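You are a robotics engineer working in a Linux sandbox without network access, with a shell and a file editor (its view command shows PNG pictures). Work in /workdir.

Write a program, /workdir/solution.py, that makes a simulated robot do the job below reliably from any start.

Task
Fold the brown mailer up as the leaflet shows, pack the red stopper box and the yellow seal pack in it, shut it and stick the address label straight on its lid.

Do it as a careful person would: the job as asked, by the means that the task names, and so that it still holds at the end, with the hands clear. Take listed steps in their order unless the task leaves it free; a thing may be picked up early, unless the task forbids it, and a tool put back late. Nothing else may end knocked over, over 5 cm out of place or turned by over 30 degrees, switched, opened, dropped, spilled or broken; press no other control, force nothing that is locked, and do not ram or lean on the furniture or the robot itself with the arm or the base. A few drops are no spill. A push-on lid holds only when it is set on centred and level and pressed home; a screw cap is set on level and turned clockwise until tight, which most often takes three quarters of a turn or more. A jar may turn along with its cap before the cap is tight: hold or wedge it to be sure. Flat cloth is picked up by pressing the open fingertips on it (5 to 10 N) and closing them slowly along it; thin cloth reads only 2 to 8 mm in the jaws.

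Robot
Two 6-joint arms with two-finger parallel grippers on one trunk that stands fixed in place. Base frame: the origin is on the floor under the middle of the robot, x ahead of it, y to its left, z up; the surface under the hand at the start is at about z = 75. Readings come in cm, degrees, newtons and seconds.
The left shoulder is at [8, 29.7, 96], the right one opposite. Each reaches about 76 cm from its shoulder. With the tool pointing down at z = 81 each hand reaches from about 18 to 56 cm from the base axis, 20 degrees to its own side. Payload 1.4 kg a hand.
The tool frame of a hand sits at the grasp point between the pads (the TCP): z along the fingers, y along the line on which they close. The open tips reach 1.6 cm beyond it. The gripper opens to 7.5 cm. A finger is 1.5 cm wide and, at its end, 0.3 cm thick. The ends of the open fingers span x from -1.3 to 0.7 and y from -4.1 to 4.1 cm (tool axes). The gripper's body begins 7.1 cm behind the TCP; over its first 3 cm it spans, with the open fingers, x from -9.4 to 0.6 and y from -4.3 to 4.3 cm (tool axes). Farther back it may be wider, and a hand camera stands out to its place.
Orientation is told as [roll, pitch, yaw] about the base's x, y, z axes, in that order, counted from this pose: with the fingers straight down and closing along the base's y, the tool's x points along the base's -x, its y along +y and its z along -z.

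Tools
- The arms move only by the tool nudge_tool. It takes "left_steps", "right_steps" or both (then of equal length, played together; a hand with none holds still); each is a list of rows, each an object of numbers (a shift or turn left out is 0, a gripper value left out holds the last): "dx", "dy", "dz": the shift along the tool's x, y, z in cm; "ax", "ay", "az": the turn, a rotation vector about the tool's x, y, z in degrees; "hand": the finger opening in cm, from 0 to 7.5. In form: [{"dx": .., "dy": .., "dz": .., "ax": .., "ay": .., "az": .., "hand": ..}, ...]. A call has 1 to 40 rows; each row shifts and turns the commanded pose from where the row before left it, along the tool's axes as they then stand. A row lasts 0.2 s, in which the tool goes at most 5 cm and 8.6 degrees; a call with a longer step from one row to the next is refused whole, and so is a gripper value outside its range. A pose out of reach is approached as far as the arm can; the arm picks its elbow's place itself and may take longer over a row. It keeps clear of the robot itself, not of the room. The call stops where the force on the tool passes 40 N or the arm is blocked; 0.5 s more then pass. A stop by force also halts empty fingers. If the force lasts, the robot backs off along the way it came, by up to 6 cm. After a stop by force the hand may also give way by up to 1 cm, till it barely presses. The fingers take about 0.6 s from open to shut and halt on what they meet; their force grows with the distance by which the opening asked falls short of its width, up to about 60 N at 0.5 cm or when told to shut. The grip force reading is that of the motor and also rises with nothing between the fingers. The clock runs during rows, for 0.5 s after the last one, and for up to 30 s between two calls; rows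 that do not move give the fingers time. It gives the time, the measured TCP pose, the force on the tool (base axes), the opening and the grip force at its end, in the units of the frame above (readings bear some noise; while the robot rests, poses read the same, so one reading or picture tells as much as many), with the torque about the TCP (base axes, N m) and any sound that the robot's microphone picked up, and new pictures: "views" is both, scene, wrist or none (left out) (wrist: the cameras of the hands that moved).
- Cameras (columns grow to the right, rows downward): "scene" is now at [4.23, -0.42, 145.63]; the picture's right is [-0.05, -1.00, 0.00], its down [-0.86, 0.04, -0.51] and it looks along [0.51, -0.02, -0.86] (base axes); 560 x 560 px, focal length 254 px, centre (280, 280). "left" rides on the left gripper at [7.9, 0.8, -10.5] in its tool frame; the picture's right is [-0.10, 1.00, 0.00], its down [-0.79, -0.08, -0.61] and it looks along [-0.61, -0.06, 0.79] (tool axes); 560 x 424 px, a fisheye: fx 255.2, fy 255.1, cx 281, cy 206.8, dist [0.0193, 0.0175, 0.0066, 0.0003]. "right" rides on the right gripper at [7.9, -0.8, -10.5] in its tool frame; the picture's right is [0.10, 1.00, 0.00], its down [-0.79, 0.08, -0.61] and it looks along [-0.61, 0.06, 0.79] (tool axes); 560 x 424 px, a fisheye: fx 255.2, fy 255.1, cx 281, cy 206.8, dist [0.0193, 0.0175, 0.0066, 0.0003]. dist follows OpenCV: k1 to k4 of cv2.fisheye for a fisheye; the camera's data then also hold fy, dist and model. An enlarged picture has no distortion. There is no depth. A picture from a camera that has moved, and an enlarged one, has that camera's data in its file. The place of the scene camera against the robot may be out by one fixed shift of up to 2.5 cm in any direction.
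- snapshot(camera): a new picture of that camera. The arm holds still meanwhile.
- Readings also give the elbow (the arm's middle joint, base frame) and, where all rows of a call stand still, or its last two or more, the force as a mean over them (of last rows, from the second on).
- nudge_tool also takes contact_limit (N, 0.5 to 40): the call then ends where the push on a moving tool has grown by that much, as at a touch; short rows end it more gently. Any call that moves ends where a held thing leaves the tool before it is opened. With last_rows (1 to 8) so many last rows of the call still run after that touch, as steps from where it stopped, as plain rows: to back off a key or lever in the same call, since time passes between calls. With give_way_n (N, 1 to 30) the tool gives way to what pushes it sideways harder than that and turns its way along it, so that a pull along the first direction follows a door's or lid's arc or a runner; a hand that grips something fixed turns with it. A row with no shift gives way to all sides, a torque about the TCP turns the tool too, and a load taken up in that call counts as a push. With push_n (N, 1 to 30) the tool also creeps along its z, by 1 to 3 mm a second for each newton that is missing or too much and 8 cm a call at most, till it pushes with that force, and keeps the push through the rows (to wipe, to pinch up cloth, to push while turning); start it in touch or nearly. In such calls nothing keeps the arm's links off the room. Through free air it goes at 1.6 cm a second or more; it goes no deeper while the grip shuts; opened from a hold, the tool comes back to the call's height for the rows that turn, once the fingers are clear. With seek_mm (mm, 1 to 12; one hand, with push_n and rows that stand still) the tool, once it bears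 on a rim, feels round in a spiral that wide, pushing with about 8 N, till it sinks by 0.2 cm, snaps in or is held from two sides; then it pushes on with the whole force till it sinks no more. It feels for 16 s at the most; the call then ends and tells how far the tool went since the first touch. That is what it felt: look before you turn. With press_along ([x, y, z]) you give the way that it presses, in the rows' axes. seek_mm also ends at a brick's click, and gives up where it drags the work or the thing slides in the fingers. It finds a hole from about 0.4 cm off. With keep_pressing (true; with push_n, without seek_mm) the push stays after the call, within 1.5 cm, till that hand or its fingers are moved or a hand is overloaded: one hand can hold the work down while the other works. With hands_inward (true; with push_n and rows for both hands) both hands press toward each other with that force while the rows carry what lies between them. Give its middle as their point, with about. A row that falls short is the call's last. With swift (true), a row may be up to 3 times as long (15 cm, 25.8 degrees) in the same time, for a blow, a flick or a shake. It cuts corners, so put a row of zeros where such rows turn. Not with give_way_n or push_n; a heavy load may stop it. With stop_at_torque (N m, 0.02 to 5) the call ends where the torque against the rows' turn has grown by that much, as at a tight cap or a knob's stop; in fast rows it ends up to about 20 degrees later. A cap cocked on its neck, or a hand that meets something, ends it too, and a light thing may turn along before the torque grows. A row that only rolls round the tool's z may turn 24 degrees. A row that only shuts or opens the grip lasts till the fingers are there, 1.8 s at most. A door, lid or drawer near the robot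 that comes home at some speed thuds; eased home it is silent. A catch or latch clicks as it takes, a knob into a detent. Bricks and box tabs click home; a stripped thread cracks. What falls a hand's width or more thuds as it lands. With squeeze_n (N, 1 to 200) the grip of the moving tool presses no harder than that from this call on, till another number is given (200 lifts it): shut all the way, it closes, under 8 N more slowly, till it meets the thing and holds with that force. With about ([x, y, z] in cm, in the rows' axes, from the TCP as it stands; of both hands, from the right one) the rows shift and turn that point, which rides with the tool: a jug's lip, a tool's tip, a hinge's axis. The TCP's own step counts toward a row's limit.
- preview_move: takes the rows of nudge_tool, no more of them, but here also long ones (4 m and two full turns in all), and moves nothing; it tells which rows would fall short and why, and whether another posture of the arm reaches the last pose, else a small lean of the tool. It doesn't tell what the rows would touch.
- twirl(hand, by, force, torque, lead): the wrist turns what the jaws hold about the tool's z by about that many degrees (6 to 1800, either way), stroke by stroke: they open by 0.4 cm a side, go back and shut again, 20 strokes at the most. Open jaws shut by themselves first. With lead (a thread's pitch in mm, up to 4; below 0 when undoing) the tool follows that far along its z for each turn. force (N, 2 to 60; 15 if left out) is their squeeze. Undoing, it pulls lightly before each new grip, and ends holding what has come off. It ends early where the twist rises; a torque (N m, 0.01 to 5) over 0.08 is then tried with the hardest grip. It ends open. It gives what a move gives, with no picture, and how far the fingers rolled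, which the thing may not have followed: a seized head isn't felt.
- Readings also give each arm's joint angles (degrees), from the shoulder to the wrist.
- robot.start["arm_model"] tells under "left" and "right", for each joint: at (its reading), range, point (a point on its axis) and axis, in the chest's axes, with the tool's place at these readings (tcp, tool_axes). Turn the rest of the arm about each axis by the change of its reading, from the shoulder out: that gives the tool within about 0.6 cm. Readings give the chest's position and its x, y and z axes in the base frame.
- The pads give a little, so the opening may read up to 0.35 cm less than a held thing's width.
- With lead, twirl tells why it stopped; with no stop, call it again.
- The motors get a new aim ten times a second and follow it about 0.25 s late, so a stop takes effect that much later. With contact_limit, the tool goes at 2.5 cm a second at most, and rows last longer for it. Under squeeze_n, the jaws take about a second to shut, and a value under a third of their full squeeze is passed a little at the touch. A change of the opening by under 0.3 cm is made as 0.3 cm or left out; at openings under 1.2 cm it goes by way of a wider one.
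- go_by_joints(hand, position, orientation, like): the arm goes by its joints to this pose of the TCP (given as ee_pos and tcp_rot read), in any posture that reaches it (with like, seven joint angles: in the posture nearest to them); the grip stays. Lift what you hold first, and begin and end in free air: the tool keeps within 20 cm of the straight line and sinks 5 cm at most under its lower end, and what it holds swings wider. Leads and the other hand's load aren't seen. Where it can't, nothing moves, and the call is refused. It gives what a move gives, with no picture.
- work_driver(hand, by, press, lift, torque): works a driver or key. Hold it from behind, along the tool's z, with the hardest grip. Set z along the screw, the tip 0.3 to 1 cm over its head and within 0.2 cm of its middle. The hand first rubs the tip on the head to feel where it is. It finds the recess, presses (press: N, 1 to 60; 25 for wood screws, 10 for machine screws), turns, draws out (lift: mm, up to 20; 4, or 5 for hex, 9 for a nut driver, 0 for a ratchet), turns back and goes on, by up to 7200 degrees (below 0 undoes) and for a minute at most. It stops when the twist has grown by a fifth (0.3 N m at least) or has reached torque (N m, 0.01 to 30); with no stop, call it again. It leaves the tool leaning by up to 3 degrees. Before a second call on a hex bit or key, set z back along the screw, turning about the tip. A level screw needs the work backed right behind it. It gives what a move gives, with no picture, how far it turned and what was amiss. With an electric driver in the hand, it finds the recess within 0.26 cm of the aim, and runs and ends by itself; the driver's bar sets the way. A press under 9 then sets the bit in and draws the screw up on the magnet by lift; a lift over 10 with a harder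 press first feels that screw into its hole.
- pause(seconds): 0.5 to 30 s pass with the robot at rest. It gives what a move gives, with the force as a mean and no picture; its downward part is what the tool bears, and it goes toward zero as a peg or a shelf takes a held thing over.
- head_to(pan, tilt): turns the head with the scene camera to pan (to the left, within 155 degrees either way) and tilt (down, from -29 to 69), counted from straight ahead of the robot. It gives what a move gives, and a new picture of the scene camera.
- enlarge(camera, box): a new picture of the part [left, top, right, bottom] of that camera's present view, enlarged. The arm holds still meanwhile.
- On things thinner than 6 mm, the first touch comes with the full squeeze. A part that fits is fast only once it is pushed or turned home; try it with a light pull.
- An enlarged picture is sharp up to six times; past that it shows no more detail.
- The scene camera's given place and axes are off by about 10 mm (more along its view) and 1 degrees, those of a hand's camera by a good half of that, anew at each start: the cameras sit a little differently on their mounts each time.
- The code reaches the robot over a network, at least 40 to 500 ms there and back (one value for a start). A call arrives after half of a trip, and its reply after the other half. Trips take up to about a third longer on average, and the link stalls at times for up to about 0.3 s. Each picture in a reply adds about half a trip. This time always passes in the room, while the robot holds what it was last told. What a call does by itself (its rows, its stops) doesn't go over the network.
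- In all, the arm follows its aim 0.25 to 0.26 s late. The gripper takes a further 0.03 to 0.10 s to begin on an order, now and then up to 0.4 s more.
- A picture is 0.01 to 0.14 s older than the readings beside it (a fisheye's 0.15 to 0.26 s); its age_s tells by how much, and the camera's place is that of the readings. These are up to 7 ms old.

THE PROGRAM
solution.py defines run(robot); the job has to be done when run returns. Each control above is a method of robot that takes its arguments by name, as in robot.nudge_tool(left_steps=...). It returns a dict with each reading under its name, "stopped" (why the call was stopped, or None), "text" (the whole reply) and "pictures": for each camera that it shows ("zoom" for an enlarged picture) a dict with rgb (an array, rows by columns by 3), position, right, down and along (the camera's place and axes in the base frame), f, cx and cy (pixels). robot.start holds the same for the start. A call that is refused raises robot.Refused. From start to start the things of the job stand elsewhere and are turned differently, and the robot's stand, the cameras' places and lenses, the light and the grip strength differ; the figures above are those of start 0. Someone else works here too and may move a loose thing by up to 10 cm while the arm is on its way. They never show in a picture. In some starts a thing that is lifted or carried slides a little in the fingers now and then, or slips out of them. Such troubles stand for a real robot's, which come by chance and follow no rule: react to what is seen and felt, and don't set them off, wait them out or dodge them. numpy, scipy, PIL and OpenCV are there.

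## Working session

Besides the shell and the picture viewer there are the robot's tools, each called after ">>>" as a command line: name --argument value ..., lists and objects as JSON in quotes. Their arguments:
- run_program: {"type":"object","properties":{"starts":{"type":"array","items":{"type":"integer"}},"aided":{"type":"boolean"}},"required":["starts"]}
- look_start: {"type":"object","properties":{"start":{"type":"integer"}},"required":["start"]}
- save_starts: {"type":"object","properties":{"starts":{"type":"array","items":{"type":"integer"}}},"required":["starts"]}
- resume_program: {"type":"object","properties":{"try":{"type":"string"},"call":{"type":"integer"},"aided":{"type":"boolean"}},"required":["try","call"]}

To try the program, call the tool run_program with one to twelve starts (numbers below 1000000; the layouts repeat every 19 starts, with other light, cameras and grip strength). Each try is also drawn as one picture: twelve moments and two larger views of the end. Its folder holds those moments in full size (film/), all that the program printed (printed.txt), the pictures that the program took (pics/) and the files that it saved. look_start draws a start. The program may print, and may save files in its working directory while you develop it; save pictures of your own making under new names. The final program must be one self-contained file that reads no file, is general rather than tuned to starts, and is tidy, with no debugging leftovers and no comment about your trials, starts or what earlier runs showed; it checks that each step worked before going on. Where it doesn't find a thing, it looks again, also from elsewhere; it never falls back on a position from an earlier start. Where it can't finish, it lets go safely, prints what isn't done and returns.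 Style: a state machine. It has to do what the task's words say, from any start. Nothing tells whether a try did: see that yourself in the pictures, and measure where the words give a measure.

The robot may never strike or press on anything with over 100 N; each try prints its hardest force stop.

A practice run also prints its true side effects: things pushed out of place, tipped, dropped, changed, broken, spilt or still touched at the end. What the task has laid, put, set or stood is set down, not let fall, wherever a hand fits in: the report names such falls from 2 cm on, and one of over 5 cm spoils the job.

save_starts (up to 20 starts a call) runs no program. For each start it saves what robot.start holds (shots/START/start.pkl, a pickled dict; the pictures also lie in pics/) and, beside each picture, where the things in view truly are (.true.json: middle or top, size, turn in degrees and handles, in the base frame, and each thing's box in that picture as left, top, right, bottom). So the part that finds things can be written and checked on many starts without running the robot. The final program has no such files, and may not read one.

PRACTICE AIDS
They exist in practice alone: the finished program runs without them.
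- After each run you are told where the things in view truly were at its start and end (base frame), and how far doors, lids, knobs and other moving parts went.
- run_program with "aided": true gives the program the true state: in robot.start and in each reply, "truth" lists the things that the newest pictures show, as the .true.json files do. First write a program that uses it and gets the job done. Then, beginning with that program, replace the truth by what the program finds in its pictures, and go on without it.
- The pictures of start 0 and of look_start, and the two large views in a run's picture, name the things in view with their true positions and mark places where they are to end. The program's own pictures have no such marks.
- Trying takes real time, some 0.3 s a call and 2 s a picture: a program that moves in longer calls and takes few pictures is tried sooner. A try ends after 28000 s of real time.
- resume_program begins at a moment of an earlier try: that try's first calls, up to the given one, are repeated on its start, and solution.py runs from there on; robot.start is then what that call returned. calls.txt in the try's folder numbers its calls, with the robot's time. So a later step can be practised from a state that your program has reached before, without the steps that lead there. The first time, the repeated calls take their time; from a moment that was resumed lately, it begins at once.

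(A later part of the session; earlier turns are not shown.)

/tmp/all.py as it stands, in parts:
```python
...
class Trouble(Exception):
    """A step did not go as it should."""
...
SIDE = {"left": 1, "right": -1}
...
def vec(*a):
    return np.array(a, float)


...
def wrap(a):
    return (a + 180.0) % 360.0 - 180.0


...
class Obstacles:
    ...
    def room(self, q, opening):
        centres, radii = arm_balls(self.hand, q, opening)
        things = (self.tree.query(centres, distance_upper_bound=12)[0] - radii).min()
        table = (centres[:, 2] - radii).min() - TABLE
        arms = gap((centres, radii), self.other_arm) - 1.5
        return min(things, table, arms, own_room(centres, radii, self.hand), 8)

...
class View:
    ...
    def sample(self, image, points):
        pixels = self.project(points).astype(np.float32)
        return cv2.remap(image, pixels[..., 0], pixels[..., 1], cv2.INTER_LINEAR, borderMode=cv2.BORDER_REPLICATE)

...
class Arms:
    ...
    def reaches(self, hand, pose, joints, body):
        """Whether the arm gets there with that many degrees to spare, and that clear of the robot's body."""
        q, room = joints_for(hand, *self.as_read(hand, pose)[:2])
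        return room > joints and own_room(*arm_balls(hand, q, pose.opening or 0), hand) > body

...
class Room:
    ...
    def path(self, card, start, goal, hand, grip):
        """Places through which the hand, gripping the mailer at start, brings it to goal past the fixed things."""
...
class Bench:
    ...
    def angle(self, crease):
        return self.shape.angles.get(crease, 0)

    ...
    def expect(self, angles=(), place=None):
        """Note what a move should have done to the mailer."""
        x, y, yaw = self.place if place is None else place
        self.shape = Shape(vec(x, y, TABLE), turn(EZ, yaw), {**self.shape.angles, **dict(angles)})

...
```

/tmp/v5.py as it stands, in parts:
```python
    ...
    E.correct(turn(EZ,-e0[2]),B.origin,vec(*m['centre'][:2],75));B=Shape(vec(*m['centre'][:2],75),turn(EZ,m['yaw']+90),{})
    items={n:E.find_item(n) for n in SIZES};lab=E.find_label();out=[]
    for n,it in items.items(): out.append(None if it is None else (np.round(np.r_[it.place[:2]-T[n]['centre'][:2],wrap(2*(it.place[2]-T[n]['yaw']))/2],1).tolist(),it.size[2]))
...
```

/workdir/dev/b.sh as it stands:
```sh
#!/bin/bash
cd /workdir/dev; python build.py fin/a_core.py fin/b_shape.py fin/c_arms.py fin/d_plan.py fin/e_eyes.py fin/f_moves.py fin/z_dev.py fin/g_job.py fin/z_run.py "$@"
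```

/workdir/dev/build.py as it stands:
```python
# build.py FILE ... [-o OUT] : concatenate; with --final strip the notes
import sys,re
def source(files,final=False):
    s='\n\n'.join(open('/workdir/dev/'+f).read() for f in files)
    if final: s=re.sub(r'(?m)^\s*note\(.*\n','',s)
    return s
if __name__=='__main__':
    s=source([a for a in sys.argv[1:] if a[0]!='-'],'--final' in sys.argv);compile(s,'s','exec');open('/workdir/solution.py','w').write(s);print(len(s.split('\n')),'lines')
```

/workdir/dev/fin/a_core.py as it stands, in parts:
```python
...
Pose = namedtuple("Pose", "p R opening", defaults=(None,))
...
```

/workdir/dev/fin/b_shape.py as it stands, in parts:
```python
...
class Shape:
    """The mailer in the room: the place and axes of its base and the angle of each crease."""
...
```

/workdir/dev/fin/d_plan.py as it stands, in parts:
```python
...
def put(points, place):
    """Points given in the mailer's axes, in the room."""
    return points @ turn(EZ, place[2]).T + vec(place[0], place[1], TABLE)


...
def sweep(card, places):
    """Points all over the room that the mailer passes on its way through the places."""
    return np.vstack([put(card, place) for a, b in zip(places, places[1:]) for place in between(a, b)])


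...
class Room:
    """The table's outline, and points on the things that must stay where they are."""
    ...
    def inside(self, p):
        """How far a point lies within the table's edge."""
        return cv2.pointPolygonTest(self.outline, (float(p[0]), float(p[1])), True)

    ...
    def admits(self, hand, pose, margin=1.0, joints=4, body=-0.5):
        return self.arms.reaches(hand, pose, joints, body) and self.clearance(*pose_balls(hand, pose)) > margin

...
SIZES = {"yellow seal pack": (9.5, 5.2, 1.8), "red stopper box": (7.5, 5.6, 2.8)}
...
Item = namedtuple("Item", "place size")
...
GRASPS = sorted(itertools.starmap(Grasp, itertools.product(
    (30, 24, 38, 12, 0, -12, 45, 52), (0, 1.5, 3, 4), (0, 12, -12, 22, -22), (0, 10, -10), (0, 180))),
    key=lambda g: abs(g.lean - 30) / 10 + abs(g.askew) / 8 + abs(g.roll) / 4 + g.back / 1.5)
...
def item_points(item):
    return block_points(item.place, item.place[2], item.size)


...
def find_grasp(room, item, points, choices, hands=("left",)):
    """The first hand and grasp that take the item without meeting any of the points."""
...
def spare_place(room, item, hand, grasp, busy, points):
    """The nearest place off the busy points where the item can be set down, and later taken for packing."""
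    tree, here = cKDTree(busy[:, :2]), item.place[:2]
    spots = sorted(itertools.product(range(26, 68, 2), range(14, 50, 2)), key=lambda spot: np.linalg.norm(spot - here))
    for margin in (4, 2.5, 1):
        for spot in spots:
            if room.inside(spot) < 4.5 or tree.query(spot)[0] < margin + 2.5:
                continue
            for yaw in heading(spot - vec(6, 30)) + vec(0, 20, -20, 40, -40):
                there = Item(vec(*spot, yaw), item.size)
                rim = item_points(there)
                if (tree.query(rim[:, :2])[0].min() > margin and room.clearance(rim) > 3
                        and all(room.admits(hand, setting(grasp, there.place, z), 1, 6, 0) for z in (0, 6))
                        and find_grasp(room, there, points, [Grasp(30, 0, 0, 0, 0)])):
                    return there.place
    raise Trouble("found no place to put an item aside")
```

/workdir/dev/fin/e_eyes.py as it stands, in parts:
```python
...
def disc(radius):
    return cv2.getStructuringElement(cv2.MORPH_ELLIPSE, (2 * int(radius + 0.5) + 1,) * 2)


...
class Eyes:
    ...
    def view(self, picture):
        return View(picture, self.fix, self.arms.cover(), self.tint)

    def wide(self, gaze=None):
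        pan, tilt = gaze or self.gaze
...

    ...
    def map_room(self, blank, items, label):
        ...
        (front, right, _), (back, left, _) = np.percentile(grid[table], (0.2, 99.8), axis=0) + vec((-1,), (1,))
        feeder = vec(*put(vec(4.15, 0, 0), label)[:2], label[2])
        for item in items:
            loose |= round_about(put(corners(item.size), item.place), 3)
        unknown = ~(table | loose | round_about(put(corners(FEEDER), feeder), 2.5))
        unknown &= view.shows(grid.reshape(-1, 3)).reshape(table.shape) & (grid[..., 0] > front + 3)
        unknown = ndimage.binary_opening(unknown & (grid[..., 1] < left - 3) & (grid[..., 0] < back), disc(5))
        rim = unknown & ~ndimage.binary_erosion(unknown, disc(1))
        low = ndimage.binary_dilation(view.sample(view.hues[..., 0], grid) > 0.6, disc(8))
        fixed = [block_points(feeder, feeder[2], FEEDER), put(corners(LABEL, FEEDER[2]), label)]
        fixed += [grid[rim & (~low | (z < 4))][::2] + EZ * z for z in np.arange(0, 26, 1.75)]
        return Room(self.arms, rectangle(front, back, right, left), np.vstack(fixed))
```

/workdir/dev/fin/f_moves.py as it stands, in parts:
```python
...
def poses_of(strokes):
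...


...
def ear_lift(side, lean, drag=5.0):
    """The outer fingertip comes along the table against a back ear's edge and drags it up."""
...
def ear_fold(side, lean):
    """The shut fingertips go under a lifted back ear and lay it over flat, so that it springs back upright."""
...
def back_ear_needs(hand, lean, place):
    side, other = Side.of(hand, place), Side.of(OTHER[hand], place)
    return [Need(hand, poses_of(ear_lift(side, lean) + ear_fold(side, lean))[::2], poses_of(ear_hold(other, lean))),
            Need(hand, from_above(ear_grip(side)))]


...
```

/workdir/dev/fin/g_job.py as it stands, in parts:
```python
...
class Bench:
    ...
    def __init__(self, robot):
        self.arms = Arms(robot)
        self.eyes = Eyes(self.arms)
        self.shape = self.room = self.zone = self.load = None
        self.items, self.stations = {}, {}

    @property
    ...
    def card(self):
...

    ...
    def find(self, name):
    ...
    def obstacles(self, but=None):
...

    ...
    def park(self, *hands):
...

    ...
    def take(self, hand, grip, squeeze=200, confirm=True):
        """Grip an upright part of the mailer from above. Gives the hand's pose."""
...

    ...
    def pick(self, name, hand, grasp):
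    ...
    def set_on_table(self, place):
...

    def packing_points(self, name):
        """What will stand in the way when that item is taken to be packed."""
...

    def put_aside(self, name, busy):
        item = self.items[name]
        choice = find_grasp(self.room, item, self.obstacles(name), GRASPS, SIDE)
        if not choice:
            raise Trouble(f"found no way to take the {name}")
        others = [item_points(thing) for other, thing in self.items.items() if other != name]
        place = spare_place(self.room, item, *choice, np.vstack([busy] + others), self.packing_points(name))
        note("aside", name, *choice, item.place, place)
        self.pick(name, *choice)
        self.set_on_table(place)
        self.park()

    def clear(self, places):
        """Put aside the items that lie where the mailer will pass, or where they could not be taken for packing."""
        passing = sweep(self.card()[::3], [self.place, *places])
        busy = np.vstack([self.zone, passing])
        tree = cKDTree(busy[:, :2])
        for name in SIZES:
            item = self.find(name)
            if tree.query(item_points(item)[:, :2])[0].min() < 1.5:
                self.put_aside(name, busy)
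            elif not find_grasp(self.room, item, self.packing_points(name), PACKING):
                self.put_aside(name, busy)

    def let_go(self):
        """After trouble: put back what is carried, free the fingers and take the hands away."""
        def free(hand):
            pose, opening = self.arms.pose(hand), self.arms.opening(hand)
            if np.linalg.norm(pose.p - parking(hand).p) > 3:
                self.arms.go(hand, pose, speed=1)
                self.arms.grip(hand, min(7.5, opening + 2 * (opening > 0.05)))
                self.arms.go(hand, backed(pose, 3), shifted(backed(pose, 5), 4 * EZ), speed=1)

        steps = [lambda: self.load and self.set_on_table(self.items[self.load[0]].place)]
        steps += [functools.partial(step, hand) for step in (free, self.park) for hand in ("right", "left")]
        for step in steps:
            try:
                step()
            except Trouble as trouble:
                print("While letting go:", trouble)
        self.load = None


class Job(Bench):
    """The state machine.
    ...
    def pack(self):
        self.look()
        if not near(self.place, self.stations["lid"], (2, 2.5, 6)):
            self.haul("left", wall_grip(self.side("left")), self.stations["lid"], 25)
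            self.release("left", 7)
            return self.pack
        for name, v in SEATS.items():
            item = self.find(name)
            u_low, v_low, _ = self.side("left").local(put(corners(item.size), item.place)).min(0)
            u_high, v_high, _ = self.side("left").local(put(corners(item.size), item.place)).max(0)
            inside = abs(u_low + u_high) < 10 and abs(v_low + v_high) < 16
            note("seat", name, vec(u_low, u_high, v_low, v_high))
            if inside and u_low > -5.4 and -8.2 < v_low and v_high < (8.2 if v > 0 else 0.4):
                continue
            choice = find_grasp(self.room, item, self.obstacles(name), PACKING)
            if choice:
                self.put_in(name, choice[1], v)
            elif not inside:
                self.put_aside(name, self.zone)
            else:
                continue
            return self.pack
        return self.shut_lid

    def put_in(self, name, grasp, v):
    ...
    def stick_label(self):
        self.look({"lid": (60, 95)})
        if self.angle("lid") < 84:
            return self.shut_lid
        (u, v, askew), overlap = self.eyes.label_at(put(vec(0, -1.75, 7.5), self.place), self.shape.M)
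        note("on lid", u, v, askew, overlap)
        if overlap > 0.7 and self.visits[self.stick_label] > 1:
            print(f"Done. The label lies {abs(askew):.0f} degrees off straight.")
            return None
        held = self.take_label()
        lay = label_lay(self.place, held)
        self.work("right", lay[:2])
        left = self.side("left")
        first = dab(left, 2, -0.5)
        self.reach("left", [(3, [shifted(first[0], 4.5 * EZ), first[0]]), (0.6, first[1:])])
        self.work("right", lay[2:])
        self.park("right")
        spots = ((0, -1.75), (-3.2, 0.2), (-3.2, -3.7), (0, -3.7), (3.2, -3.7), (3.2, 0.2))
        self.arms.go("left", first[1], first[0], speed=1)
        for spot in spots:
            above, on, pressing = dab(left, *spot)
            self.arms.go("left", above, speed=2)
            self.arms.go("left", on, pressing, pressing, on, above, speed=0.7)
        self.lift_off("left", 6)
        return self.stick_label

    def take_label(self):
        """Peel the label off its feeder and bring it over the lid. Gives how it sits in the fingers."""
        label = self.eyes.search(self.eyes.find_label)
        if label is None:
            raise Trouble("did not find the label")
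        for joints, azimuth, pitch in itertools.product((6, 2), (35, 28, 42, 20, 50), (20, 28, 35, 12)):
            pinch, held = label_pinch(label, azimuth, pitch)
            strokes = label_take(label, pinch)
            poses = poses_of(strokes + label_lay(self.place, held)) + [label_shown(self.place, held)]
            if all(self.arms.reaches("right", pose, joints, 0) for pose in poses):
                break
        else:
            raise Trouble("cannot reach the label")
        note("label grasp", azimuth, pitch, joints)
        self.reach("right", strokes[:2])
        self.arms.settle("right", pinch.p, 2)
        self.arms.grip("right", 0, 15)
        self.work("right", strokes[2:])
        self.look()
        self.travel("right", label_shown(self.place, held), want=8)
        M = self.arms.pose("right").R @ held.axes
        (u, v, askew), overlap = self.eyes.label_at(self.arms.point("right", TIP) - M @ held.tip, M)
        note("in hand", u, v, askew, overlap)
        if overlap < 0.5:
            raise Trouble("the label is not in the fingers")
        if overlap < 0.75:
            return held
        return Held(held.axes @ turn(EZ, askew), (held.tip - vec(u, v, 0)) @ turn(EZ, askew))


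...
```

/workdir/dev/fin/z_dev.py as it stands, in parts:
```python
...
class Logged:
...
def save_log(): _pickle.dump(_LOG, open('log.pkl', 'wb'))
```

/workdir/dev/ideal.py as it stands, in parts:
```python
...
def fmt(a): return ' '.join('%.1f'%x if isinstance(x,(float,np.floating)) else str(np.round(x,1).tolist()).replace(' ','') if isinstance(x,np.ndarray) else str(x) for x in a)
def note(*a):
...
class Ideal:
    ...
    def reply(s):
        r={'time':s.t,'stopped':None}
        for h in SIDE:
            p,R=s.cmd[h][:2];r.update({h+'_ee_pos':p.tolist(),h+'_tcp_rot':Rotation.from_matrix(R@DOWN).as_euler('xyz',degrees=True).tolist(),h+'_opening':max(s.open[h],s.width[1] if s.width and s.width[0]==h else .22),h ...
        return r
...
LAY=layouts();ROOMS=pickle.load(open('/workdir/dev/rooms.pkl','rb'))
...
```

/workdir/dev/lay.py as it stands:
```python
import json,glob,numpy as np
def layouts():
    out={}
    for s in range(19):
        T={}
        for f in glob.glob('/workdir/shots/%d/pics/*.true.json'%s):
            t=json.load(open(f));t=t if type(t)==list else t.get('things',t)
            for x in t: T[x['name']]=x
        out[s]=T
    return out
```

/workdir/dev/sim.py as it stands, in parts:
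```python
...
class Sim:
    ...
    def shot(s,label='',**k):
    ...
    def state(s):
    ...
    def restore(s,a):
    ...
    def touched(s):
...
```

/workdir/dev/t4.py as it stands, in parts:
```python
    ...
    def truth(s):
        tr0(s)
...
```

View /tmp/a.png

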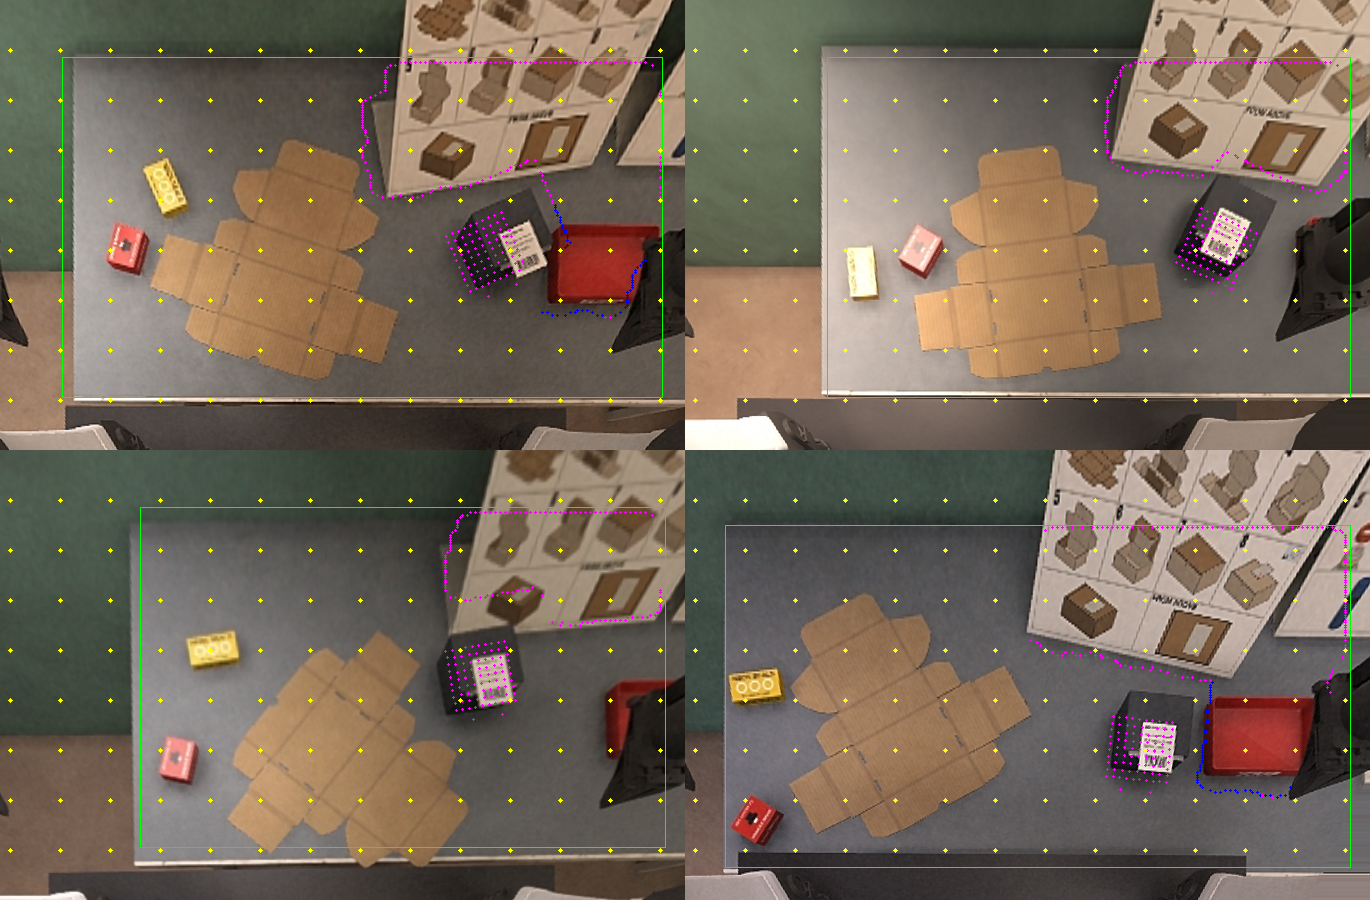

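```bash
cd /workdir/dev; python - <<'E'
p='fin/e_eyes.py';s=open(p).read()
s=s.replace("view.sample(view.hues[..., 0], grid) > 0.6, disc(8))","view.sample(view.hues[..., 0], grid) > 0.6, disc(14))")
open(p,'w').write(s)
p='fin/d_plan.py';s=open(p).read()
s=s.replace('''    spots = sorted(itertools.product(range(26, 68, 2), range(14, 50, 2)), key=lambda spot: np.linalg.norm(spot - here))
    for margin in (4, 2.5, 1):
        for spot in spots:
            if room.inside(spot) < 4.5 or tree.query(spot)[0] < margin + 2.5:
''','''    spots = sorted(itertools.product(np.arange(25, 68, 1.5), np.arange(14, 50, 1.5)),
                   key=lambda spot: np.linalg.norm(spot - here))
    for margin in (4, 2.5, 1.2):
        for spot in spots:
            if room.inside(spot) < 3 + margin / 2 or tree.query(spot)[0] < margin + 2.5:
''')
s=s.replace('''    raise Trouble("found no place to put an item aside")''','''    return None''')
open(p,'w').write(s)
p='fin/g_job.py';s=open(p).read()
a=s.index("    def put_aside(");b=s.index("    def let_go(")
s=s[:a]+'''    def put_aside(self, name, busy):
        """Move an item off the busy points, to where it is easy to take. Tells whether there was a way to."""
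        item = self.items[name]
        choice = find_grasp(self.room, item, self.obstacles(name), GRASPS, SIDE)
        busy = np.vstack([busy] + [item_points(thing) for other, thing in self.items.items() if other != name])
        place = choice and spare_place(self.room, item, *choice, busy, self.packing_points(name))
        note("aside", name, choice, item.place, place)
        if place is None:
            return False
        self.pick(name, *choice)
        self.set_on_table(place)
        self.moved.add(name)
        self.park()
        return True

    def clear(self, places):
        """Put aside the items that lie where the mailer will pass."""
        busy = np.vstack([self.zone, sweep(self.card()[::3], [self.place, *places])])
        tree = cKDTree(busy[:, :2])
        for name in SIZES:
            if tree.query(item_points(self.find(name))[:, :2])[0].min() < (0.3 if name in self.moved else 1.5):
                self.put_aside(name, busy)

'''+s[b:]
s=s.replace("        self.items, self.stations = {}, {}\n","        self.items, self.stations, self.moved = {}, {}, set()\n")
s=s.replace('''            if choice:
                self.put_in(name, choice[1], v)
            elif not inside:
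                self.put_aside(name, self.zone)
            else:
                continue
            return self.pack
''','''            if choice:
                self.put_in(name, choice[1], v)
            elif inside:
                continue
            elif not self.put_aside(name, put(self.card(), self.place)):
                raise Trouble(f"found no way to take the {name}")
            return self.pack
''')
s=s.replace("if all(self.arms.reaches(\"right\", pose, joints, 0) for pose in poses):","if all(self.room.admits(\"right\", pose, -0.6, joints) for pose in poses):")
open(p,'w').write(s)
p='fin/f_moves.py';s=open(p).read()
s=s.replace("poses_of(ear_lift(side, lean) + ear_fold(side, lean))[::2], poses_of","poses_of(ear_lift(side, lean) + ear_fold(side, lean)), poses_of")
open(p,'w').write(s)
E
sed -i "s/E.find_item(n) for n/E.find_item(n,B) for n/" /tmp/v5.py; python /tmp/v5.py q >/dev/null
(timeout 550 python ideal.py 0 2 3 6 7 9 10 > /tmp/i1.txt 2>&1 &  timeout 550 python ideal.py  12 11 16 17 18 > /tmp/i2.txt 2>&1; wait); cat /tmp/i1.txt /tmp/i2.txt | awk '!/^Trouble|plan|stations|Done/' | uniq | sed 's/fixedr stick_label.take_label[^;]*;\?//g' | cut -c1-320
```

```text
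== layout 0
     label grasp 35 20 6
     t 817 calls 241 cpu 14  
== layout 2
     aside yellow seal pack ('left', Grasp(lean=30, back=0, askew=0, roll=0, end=0)) [39.1,32.8,-15.0] [38.5,36.5,11.3]
     label grasp 35 28 6
     t 862 calls 260 cpu 19 bodyl pack/put_in/pick -1.7;  
== layout 3
     shove (('front', 1), ('back', -1)) [35.0,2.0,0.0]
     aside red stopper box ('left', Grasp(lean=30, back=0, askew=0, roll=0, end=0)) [55.6,21.3,11.0] [61.0,26.0,-24.2]
     label grasp 35 20 6
     t 853 calls 249 cpu 15 Jl park/travel 0.9;  
== layout 6
     aside red stopper box ('left', Grasp(lean=-12, back=0, askew=0, roll=-10, end=0)) [20.7,21.5,-82.0] [25.0,36.5,58.9]
     label grasp 42 20 2
     t 838 calls 250 cpu 42 fixedr roll_right_side/roll_side 0.4;  
== layout 7
     aside red stopper box ('left', Grasp(lean=30, back=0, askew=0, roll=0, end=0)) [31.4,26.4,-50.0] [29.5,32.0,44.9]
     aside yellow seal pack ('left', Grasp(lean=38, back=0, askew=-22, roll=0, end=0)) [64.3,23.8,73.0] [64.0,24.5,-5.4]
     label grasp 35 20 6
     t 843 calls 251 cpu 19  
== layout 9
     aside red stopper box ('left', Grasp(lean=30, back=0, askew=0, roll=0, end=0)) [49.5,30.2,-14.0] [50.5,33.5,-35.5]
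     aside yellow seal pack ('left', Grasp(lean=52, back=0, askew=0, roll=0, end=0)) [71.4,25.8,-42.0] [67.0,26.0,-3.8]
     label grasp 35 20 6
     t 835 calls 251 cpu 18  
== layout 10
     aside yellow seal pack ('left', Grasp(lean=30, back=0, askew=0, roll=0, end=0)) [43.4,25.2,5.0] [58.0,26.0,-4.4]
     aside red stopper box ('left', Grasp(lean=30, back=0, askew=0, roll=0, end=0)) [47.5,13.5,-29.0] [25.0,21.5,-64.1]
     aside red stopper box ('left', Grasp(lean=30, back=0, askew=0, roll=0, end=0)) [25.0,21.5,-64.1] None
     label grasp 35 20 6
     t 860 calls 260 cpu 13  
== layout 12
     shove (('wing', -1), ('wing', 1)) [43.5,7.0,-122.1]
     aside yellow seal pack ('left', Grasp(lean=52, back=0, askew=0, roll=0, end=0)) [62.0,17.2,-81.0] [62.5,24.5,-5.6]
     aside red stopper box ('left', Grasp(lean=30, back=0, askew=0, roll=0, end=0)) [39.8,24.2,-13.0] [32.5,29.0,17.8]
     shove (('front', 1), ('wing', -1)) [35.0,2.0,0.0]
     aside red stopper box ('left', Grasp(lean=30, back=0, askew=0, roll=0, end=0)) [32.5,29.0,17.8] None
     aside red stopper box ('left', Grasp(lean=30, back=0, askew=0, roll=0, end=0)) [32.5,29.0,17.8] [52.0,29.0,-41.2]
     label grasp 35 20 6
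     t 957 calls 287 cpu 26  
== layout 11
     aside red stopper box ('left', Grasp(lean=45, back=0, askew=0, roll=-10, end=0)) [69.1,27.0,55.0] [67.0,27.5,-2.3]
     label grasp 35 28 6
     t 843 calls 250 cpu 16  
== layout 16
     shove (('wing', 1), ('wing', -1)) [35.0,2.0,0.0]
     aside red stopper box ('left', Grasp(lean=30, back=0, askew=0, roll=0, end=0)) [47.7,32.6,-5.0] [47.5,35.0,-33.1]
     label grasp 42 20 6
     t 847 calls 249 cpu 14  
== layout 17
     aside yellow seal pack ('left', Grasp(lean=52, back=3, askew=12, roll=0, end=0)) [75.7,12.2,-44.0] [67.0,24.5,-5.2]
     aside red stopper box ('left', Grasp(lean=30, back=0, askew=0, roll=0, end=0)) [53.2,23.1,5.0] [53.5,32.0,-17.6]
     label grasp 35 20 6
     t 862 calls 260 cpu 10  
== layout 18
     shove (('back', 1), ('front', -1)) [35.0,2.0,0.0]
     aside yellow seal pack ('left', Grasp(lean=30, back=0, askew=0, roll=0, end=0)) [47.1,26.1,-67.0] [50.5,33.5,-35.5]
     aside red stopper box ('left', Grasp(lean=30, back=0, askew=0, roll=0, end=0)) [58.0,17.6,12.0] [61.0,24.5,-5.7]
     label grasp 35 20 6
     t 863 calls 259 cpu 19  
```

```bash
cd /workdir/dev; cat > fin/z_run.py <<'E'
_CFG = dict(stop=None, troubles=4, resume=None, until=1500)
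#CFG
class _Halt(Exception): pass
_STATES, _note, _JOB = {}, note, []
def _snap(j):
    a, e = j.arms, j.eyes
    return dict(shape=j.shape and (j.shape.origin, j.shape.M, dict(j.shape.angles)), room=j.room and (j.room.outline, j.room.fixed), zone=j.zone,
                items={n: tuple(i) for n, i in j.items.items()}, stations=dict(j.stations), moved=set(j.moved), latched=set(j.latched),
                skew=dict(a.skew), offset=dict(a.offset), told={h: tuple(p) for h, p in a.told.items()}, unsure=set(a.unsure), fix=e.fix, tint=e.tint, gaze=e.gaze,
                now={k: v for k, v in a.now.items() if k not in ('pictures', 'truth', 'text')})
def _restore(j, d):
    a, e = j.arms, j.eyes
    j.shape = Shape(*d['shape']); j.room = Room(a, *d['room']); j.zone = d['zone']; j.items = {n: Item(*i) for n, i in d['items'].items()}
    j.stations, j.moved, j.latched = d['stations'], d['moved'], d['latched']; a.skew, a.offset, a.unsure = d['skew'], d['offset'], d['unsure']
    a.told = {h: Pose(*p) for h, p in d['told'].items()}; e.fix, e.tint, e.gaze = d['fix'], d['tint'], d['gaze']; a.now.update(d['now'])
def note(*a):
    _note(*a)
    if a[0] == '==':
        _STATES[len(_LOG)] = a[1], _snap(_JOB[0]); _pickle.dump(_STATES, open('states.pkl', 'wb'))
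        if a[1] == _CFG['stop'] or a[4] > _CFG['until']: raise _Halt
    if a[0] == 'TROUBLE':
        _CFG['troubles'] -= 1
        if _CFG['troubles'] <= 0: raise _Halt
def run(robot):
    robot = Logged(robot); keep = None
    if _CFG['resume']:
        name, keep = _pickle.load(open('/workdir/runs/%s/states.pkl' % _CFG['resume'][0], 'rb'))[_CFG['resume'][1]]
        robot.start = {**keep['now'], **robot.start}; robot.last = dict(robot.start)
    job = Job(robot); _JOB.append(job)
    if keep:
        _restore(job, keep); job.eyes.wide()
        def survey(): return getattr(job, name)
        job.survey = survey
    try: job.run()
    except _Halt: pass
    finally: save_log()
E
cat > b.sh <<'E'
#!/bin/bash
# b.sh [python statements that change _CFG]
cd /workdir/dev; python build.py fin/a_core.py fin/b_shape.py fin/c_arms.py fin/d_plan.py fin/e_eyes.py fin/f_moves.py fin/z_dev.py fin/g_job.py fin/z_run.py
[ -n "$1" ] && sed -i "s/^#CFG/_CFG.update($1)/" /workdir/solution.py; grep -n "^_CFG" /workdir/solution.py
E
./b.sh "stop='fold_back_ears'"
```

```text
2441 lines
2405:_CFG = dict(stop=None, troubles=4, resume=None, until=1500)
2406:_CFG.update(stop='fold_back_ears')
```

>>> run_program --starts '[16]' --aided true

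```text
start 16: the program ran to its end; ended at 62 s after 25 calls; force stops 0; side effects: none; picture: runs/038_start16/film.png
truly, at the start (base frame, cm): brown mailer middle [43.1, -3.4, 75.1], turned -90.0 degrees; red stopper box middle [47.7, 32.6, 76.4], turned -5.0 degrees; brown mailer inside top [43.5, -3.4, 75.3], turned -90.0 degrees; yellow seal pack middle [66.2, 35.9, 75.9], turned 152.0 degrees; address label middle [50.5, -35.8, 82.5], turned -76.0 degrees; brown mailer right front ear middle [33.5, -15.7, 75.1], turned to -0.0 degrees (shut 90.0, open 0.0); brown mailer left front ear middle [33.5, 8.8, 75.1], turned to -0.0 degrees (shut 90.0, open 0.0); brown mailer front wall middle [33.4, -3.4, 75.1], turned to 0.0 degrees (shut 90.0, open 0.0); brown mailer left wall top middle [43.1, 13.9, 75.1], turned to 0.0 degrees (shut 90.0, open 0.0); brown mailer right outer wall middle [43.1, -16.8, 75.1], turned to 0.0 degrees (shut 90.0, open 0.0); brown mailer left inner wall middle [43.1, 17.7, 75.1], turned to 0.0 degrees (shut 90.0, open 0.0); brown mailer left outer wall middle [43.1, 10.0, 75.1], turned to 0.0 degrees (shut 90.0, open 0.0); brown mailer right wall top middle [43.0, -20.7, 75.1], turned to 0.0 degrees (shut 90.0, open 0.0); brown mailer right inner wall middle [43.0, -24.5, 75.1], turned to 0.0 degrees (shut 90.0, open 0.0); brown mailer right back ear middle [52.6, -15.7, 75.1], turned to 0.0 degrees (shut 90.0, open 0.0); brown mailer left back ear middle [52.7, 8.8, 75.1], turned to 0.0 degrees (shut 90.0, open 0.0)
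truly, at the end (base frame, cm): brown mailer middle [43.1, -3.4, 75.1], turned -90.0 degrees; red stopper box middle [47.7, 32.6, 76.4], turned -5.0 degrees; brown mailer inside top [43.5, -3.4, 75.3], turned -90.0 degrees; yellow seal pack middle [66.2, 35.9, 75.9], turned 152.0 degrees; address label middle [50.5, -35.8, 82.5], turned -76.0 degrees; brown mailer right inner wall middle [43.0, -24.5, 75.1], turned to 0.0 degrees (shut 90.0, open 0.0); brown mailer right front ear middle [33.5, -15.7, 75.1], turned to -0.0 degrees (shut 90.0, open 0.0); brown mailer right wall top middle [43.0, -20.7, 75.1], turned to 0.0 degrees (shut 90.0, open 0.0); brown mailer left inner wall middle [43.1, 17.7, 75.1], turned to 0.0 degrees (shut 90.0, open 0.0); label feeder middle [54.4, -34.8, 78.7], turned -76.0 degrees; brown mailer right outer wall middle [43.1, -16.8, 75.1], turned to 0.0 degrees (shut 90.0, open 0.0); brown mailer left front ear middle [33.5, 8.8, 75.1], turned to -0.0 degrees (shut 90.0, open 0.0); brown mailer left wall top middle [43.1, 13.9, 75.1], turned to 0.0 degrees (shut 90.0, open 0.0); brown mailer left outer wall middle [43.1, 10.0, 75.1], turned to 0.0 degrees (shut 90.0, open 0.0)
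truly, parts that move: brown mailer right front ear turns from 90 (shut) to 0 (open) degrees: -0 at the start, -0 to -0 on the way, -0 at the end; brown mailer left front ear turns from 90 (shut) to 0 (open) degrees: -0 at the start, -0 to -0 on the way, -0 at the end; brown mailer front wall turns from 90 (shut) to 0 (open) degrees: 0 at the start, 0 to 0 on the way, 0 at the end; brown mailer left wall top turns from 90 (shut) to 0 (open) degrees: 0 at the start, 0 to 0 on the way, 0 at the end; brown mailer right outer wall turns from 90 (shut) to 0 (open) degrees: 0 at the start, 0 to 0 on the way, 0 at the end; brown mailer left inner wall turns from 90 (shut) to 0 (open) degrees: 0 at the start, 0 to 0 on the way, 0 at the end; brown mailer left outer wall turns from 90 (shut) to 0 (open) degrees: 0 at the start, 0 to 0 on the way, 0 at the end; brown mailer right wall top turns from 90 (shut) to 0 (open) degrees: 0 at the start, 0 to 0 on the way, 0 at the end
```

```bash
cd /workdir/runs/038_start16; cat log.txt | cut -c1-260; cat printed.txt; cat calls.txt | cut -c1-100 | head -40
```

```text
0 == survey 1 t 0.00
1    . l t3 tip [22.0,40.1,98.4] F [0.6,0.2,1.1] o 0.00
2    . r t6 tip [22.1,-40.1,98.5] F [0.8,0.4,0.7] o 0.00
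4   T M [43.1,-3.4,75.1] 0.0 0; red st [47.7,32.6,76.4] -5.0 0; yellow [66.2,35.9,75.9] 152.0 0; addres [50.5,-35.8,82.5] 14.0 0; label  [54.4,-34.8,78.7] -76.0 0
4 blank 0.81 0.74 [42.4,-3.6,73.4] [-0.6,1.1,0.7]
5    . l t14 tip [38.2,8.1,85.3] F [2.1,0.0,1.0] o 0.00
6 sight left 0.66 [-0.9,-0.3,3.1] [0.4,0.4,0.3] [-0.3,-0.2,-0.3]
6 route left 4 0
7    . l t19 tip [33.0,12.0,85.2] F [0.4,0.6,1.2] o 0.00
8 sight left 0.66 [-0.5,-0.9,3.5] [0.6,0.2,0.1] [-0.2,-0.3,-0.2]
8 route left 4 0
9    . l t27 tip [40.1,10.1,87.3] F [4.4,-0.4,0.1] o 0.00
10 sight left 0.68 [-1.4,-0.3,3.4] [0.2,0.7,0.3] [-0.1,0.2,-0.3]
11    . l t32 tip [22.1,40.0,98.3] F [1.4,-0.1,1.3] o 0.00
12    . r t36 tip [38.1,-8.1,85.2] F [-2.4,-0.7,0.9] o 0.00
13 sight right 0.73 [1.2,-1.8,-1.2] [1.3,1.0,-0.0] [0.0,-0.3,-0.1]
13 route right 4 0
14    . r t40 tip [33.0,-12.0,85.2] F [-0.3,-0.9,1.7] o 0.00
15 sight right 0.70 [1.0,-3.2,-1.7] [1.3,0.5,-0.6] [-0.4,-0.1,-0.1]
15 route right 4 0
16    . r t49 tip [40.1,-10.0,87.2] F [-0.6,-0.2,0.1] o 0.00
17 sight right 0.60 [-0.2,-1.9,-1.3] [0.5,1.4,-0.0] [0.4,0.0,0.1]
18    . r t54 tip [22.2,-40.0,98.4] F [0.6,0.7,0.1] o 0.00
19   look 0.82 [43.8,-2.9,0.7]
19 calibrated left [-2.3,-0.4,-0.4,-0.4,-0.4,1.2] [-0.5,-0.3,0.3] [0.8,0.7,0.0] [-0.2,0.0,-0.0,-0.4,0.1,0.0,0.6,-0.1,-0.1,-0.4,-0.1,-0.1,-0.1,-0.1,0.2]
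19 calibrated right [1.2,-1.0,-1.0,-1.0,0.9,2.6] [0.5,0.3,-0.0] [0.8,0.7,0.0] [-0.1,0.0,-0.2,-0.5,0.2,0.3,0.7,-0.1,-0.1,0.2,-0.2,-0.2,-0.2,0.1,0.4]
21 label 0.95 [50.7,-35.5,14.7] 0.98
23 item yellow seal pack [65.4,35.8,-26.6] 1.80 1.00
25 item red stopper box [47.0,32.1,-4.1] 2.80 1.02
25 stations [43.0,2.0,0.0] [36.0,0.0,0.0] [43.0,7.0,0.0] [39.0,0.0,0.0] [42.0,7.0,0.0]
25 == fold_back_ears 1 t 61.00
1 3.2 s nudge_tool
2 6.5 s nudge_tool
3 8.0 s head_to
4 9.3 s enlarge
5 13.6 s nudge_tool
6 14.0 s snapshot
7 18.9 s nudge_tool
8 19.3 s snapshot
9 26.6 s nudge_tool
10 27.0 s snapshot
11 31.8 s nudge_tool
12 35.7 s nudge_tool
13 36.1 s snapshot
14 40.5 s nudge_tool
15 40.9 s snapshot
16 48.6 s nudge_tool
17 49.1 s snapshot
18 53.9 s nudge_tool
19 54.3 s enlarge
20 56.2 s head_to
21 56.8 s enlarge
22 58.6 s head_to
23 59.2 s enlarge
24 61.0 s head_to
25 61.6 s enlarge
```

```bash
cd /workdir/dev; cat > rep.py <<'E'
"""The whole job in the replica, looks replaced by the truth. rep.py LAYOUT [from-state-number] [-u stopstate]"""
import sys,os;sys.path.insert(0,'/workdir/dev');ARGS=sys.argv[1:];sys.argv=['x']
import sim,ideal
from ideal import *
K=int(ARGS[0]);OUT='/tmp/rep%d'%K;os.makedirs(OUT,exist_ok=True)
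T=LAY[K];m=T['brown mailer'];S=sim.Sim(c=m['centre'][:2],yaw=m['yaw']+90,mu=.5,mut=.5);r0=S.reply;S.width=None;S.t=0;S.clicks=0
def reply():
    r=r0()
    for h in SIDE:
        r[h+'_joint angles']=[0]*7
        if S.width and S.width[0]==h: r[h+'_opening']=S.width[1]
    n=int(S.d.eq_active[:2].sum())
    r['heard']='click' if n>S.clicks else None;S.clicks=n
    return r
S.reply=reply;S.start=reply();S.worst=lambda *a:0
class Halt(Exception): pass
def note(*a):
    if a[0]=='==':
        print('       touched:',S.touched());J.n+=1
        pickle.dump((S.state(),a[1],{k:v for k,v in J.__dict__.items() if k in('stations','zone','moved','latched','lab','stuck')},J.shape and (J.shape.origin,J.shape.M,J.shape.angles),{n:tuple(i) for n,i in J.items.items()},{h:tuple(p) for h,p in J.arms.told.items()}),open('%s/%d.pkl'%(OUT,J.n),'wb'))
        if '-u' in ARGS and a[1]==ARGS[ARGS.index('-u')+1]: raise Halt
        a=a+('#%d'%J.n,)
    print('  ',fmt(a),flush=True)
    if a[0]=='TROUBLE':
        J.bad+=1
        if J.bad>(0 if '-1' in ARGS else 2): raise Halt
ideal.note=note
class Rep(Mock):
    def look(s,ranges=()):
        t={x['name'].replace('brown mailer','').strip():x for x in S.reply()['truth']};ranges=dict(ranges)
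        s.expect({n:t[n]['now'] for n in ranges},vec(*t['']['centre'][:2],wrap(t['']['yaw']+90)));S.shot()
        print('     look',fmt([s.place]),'tilt',t['']['tilt'],' '.join('%s %.0f'%(n.replace('left ','L').replace('right ','R').replace('front ','f').replace('back ','b').replace(' wall',''),x['now']) for n,x in t.items() if n and (abs(x['now']-s.angle(n))>8 or n in ranges)),flush=True)
    seat_tabs=Job.seat_tabs;tuck_in=Job.tuck_in
    def sight(s,h): return 1
J=Rep(S);J.T=T;J.k=K;J.n=0;J.bad=0
if len(ARGS)>1 and ARGS[1].isdigit():
    J.survey();st,name,d,sh,items,told=pickle.load(open('%s/%s.pkl'%(OUT,ARGS[1]),'rb'));S.restore(st);S.clicks=int(S.d.eq_active[:2].sum());J.__dict__.update(d);J.shape=Shape(*sh);J.items={n:Item(*i) for n,i in items.items()};J.arms.told={h:Pose(*p) for h,p in told.items()};J.arms.now.update(S.reply());J.n=int(ARGS[1])-2
    def survey(): return getattr(J,name)
    J.survey=survey;OUT0=OUT;OUT='/tmp/repx';os.makedirs(OUT,exist_ok=True)
    if '-s' in ARGS: OUT=OUT0;J.n+=0
if '-f' in ARGS: S.film=int(ARGS[ARGS.index('-f')+1])
try: J.run()
except Halt: pass
print('touched',S.touched());pickle.dump(S.frames,open('/tmp/frames%d.pkl'%K,'wb'))
E
nohup python rep.py 4 > /tmp/r4.txt 2>&1 &
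sleep 45; cat /tmp/r4.txt; ./b.sh "stop='raise_front_wall',troubles=3"
```

```text
       touched: 
   == survey 1 t 0.0 #1
   stations [43.0,2.0,0.0] [34.0,0.0,0.0] [44.0,5.0,0.0] [35.0,1.0,0.0] [44.0,5.0,0.0]
     plan 3.6s
       touched: 
   == fold_back_ears 1 t 3.8 #2
     look [43.2,5.2,-7.0] tilt 0 Lbear -0 Rbear -0
     look [43.2,5.2,-7.0] tilt 0 
     look [43.2,5.2,-7.0] tilt 0 
     look [43.2,5.2,-7.0] tilt 0 Lbear 14
       touched: back_wall|right fingera 16, left fingera|table 8, left fingera|left_back_ear 5
   == fold_back_ears 2 t 39.9 #3
     look [43.2,5.2,-7.0] tilt 0 Lbear 92 Rbear -0
     look [43.2,5.2,-7.0] tilt 0 
     look [34.1,2.2,0.0] tilt 0 
       touched: left fingera|left_back_ear 9, left fingerb|left_back_ear 9
   == fold_back_ears 3 t 61.7 #4
     look [34.1,2.2,0.0] tilt 0 Lbear 92 Rbear -0
     look [34.1,2.2,0.0] tilt 0 
     look [34.1,2.2,0.0] tilt 0 
     look [34.1,2.2,0.0] tilt 0 Rbear 15
2441 lines
2405:_CFG = dict(stop=None, troubles=4, resume=None, until=1500)
2406:_CFG.update(stop='raise_front_wall',troubles=3)
```

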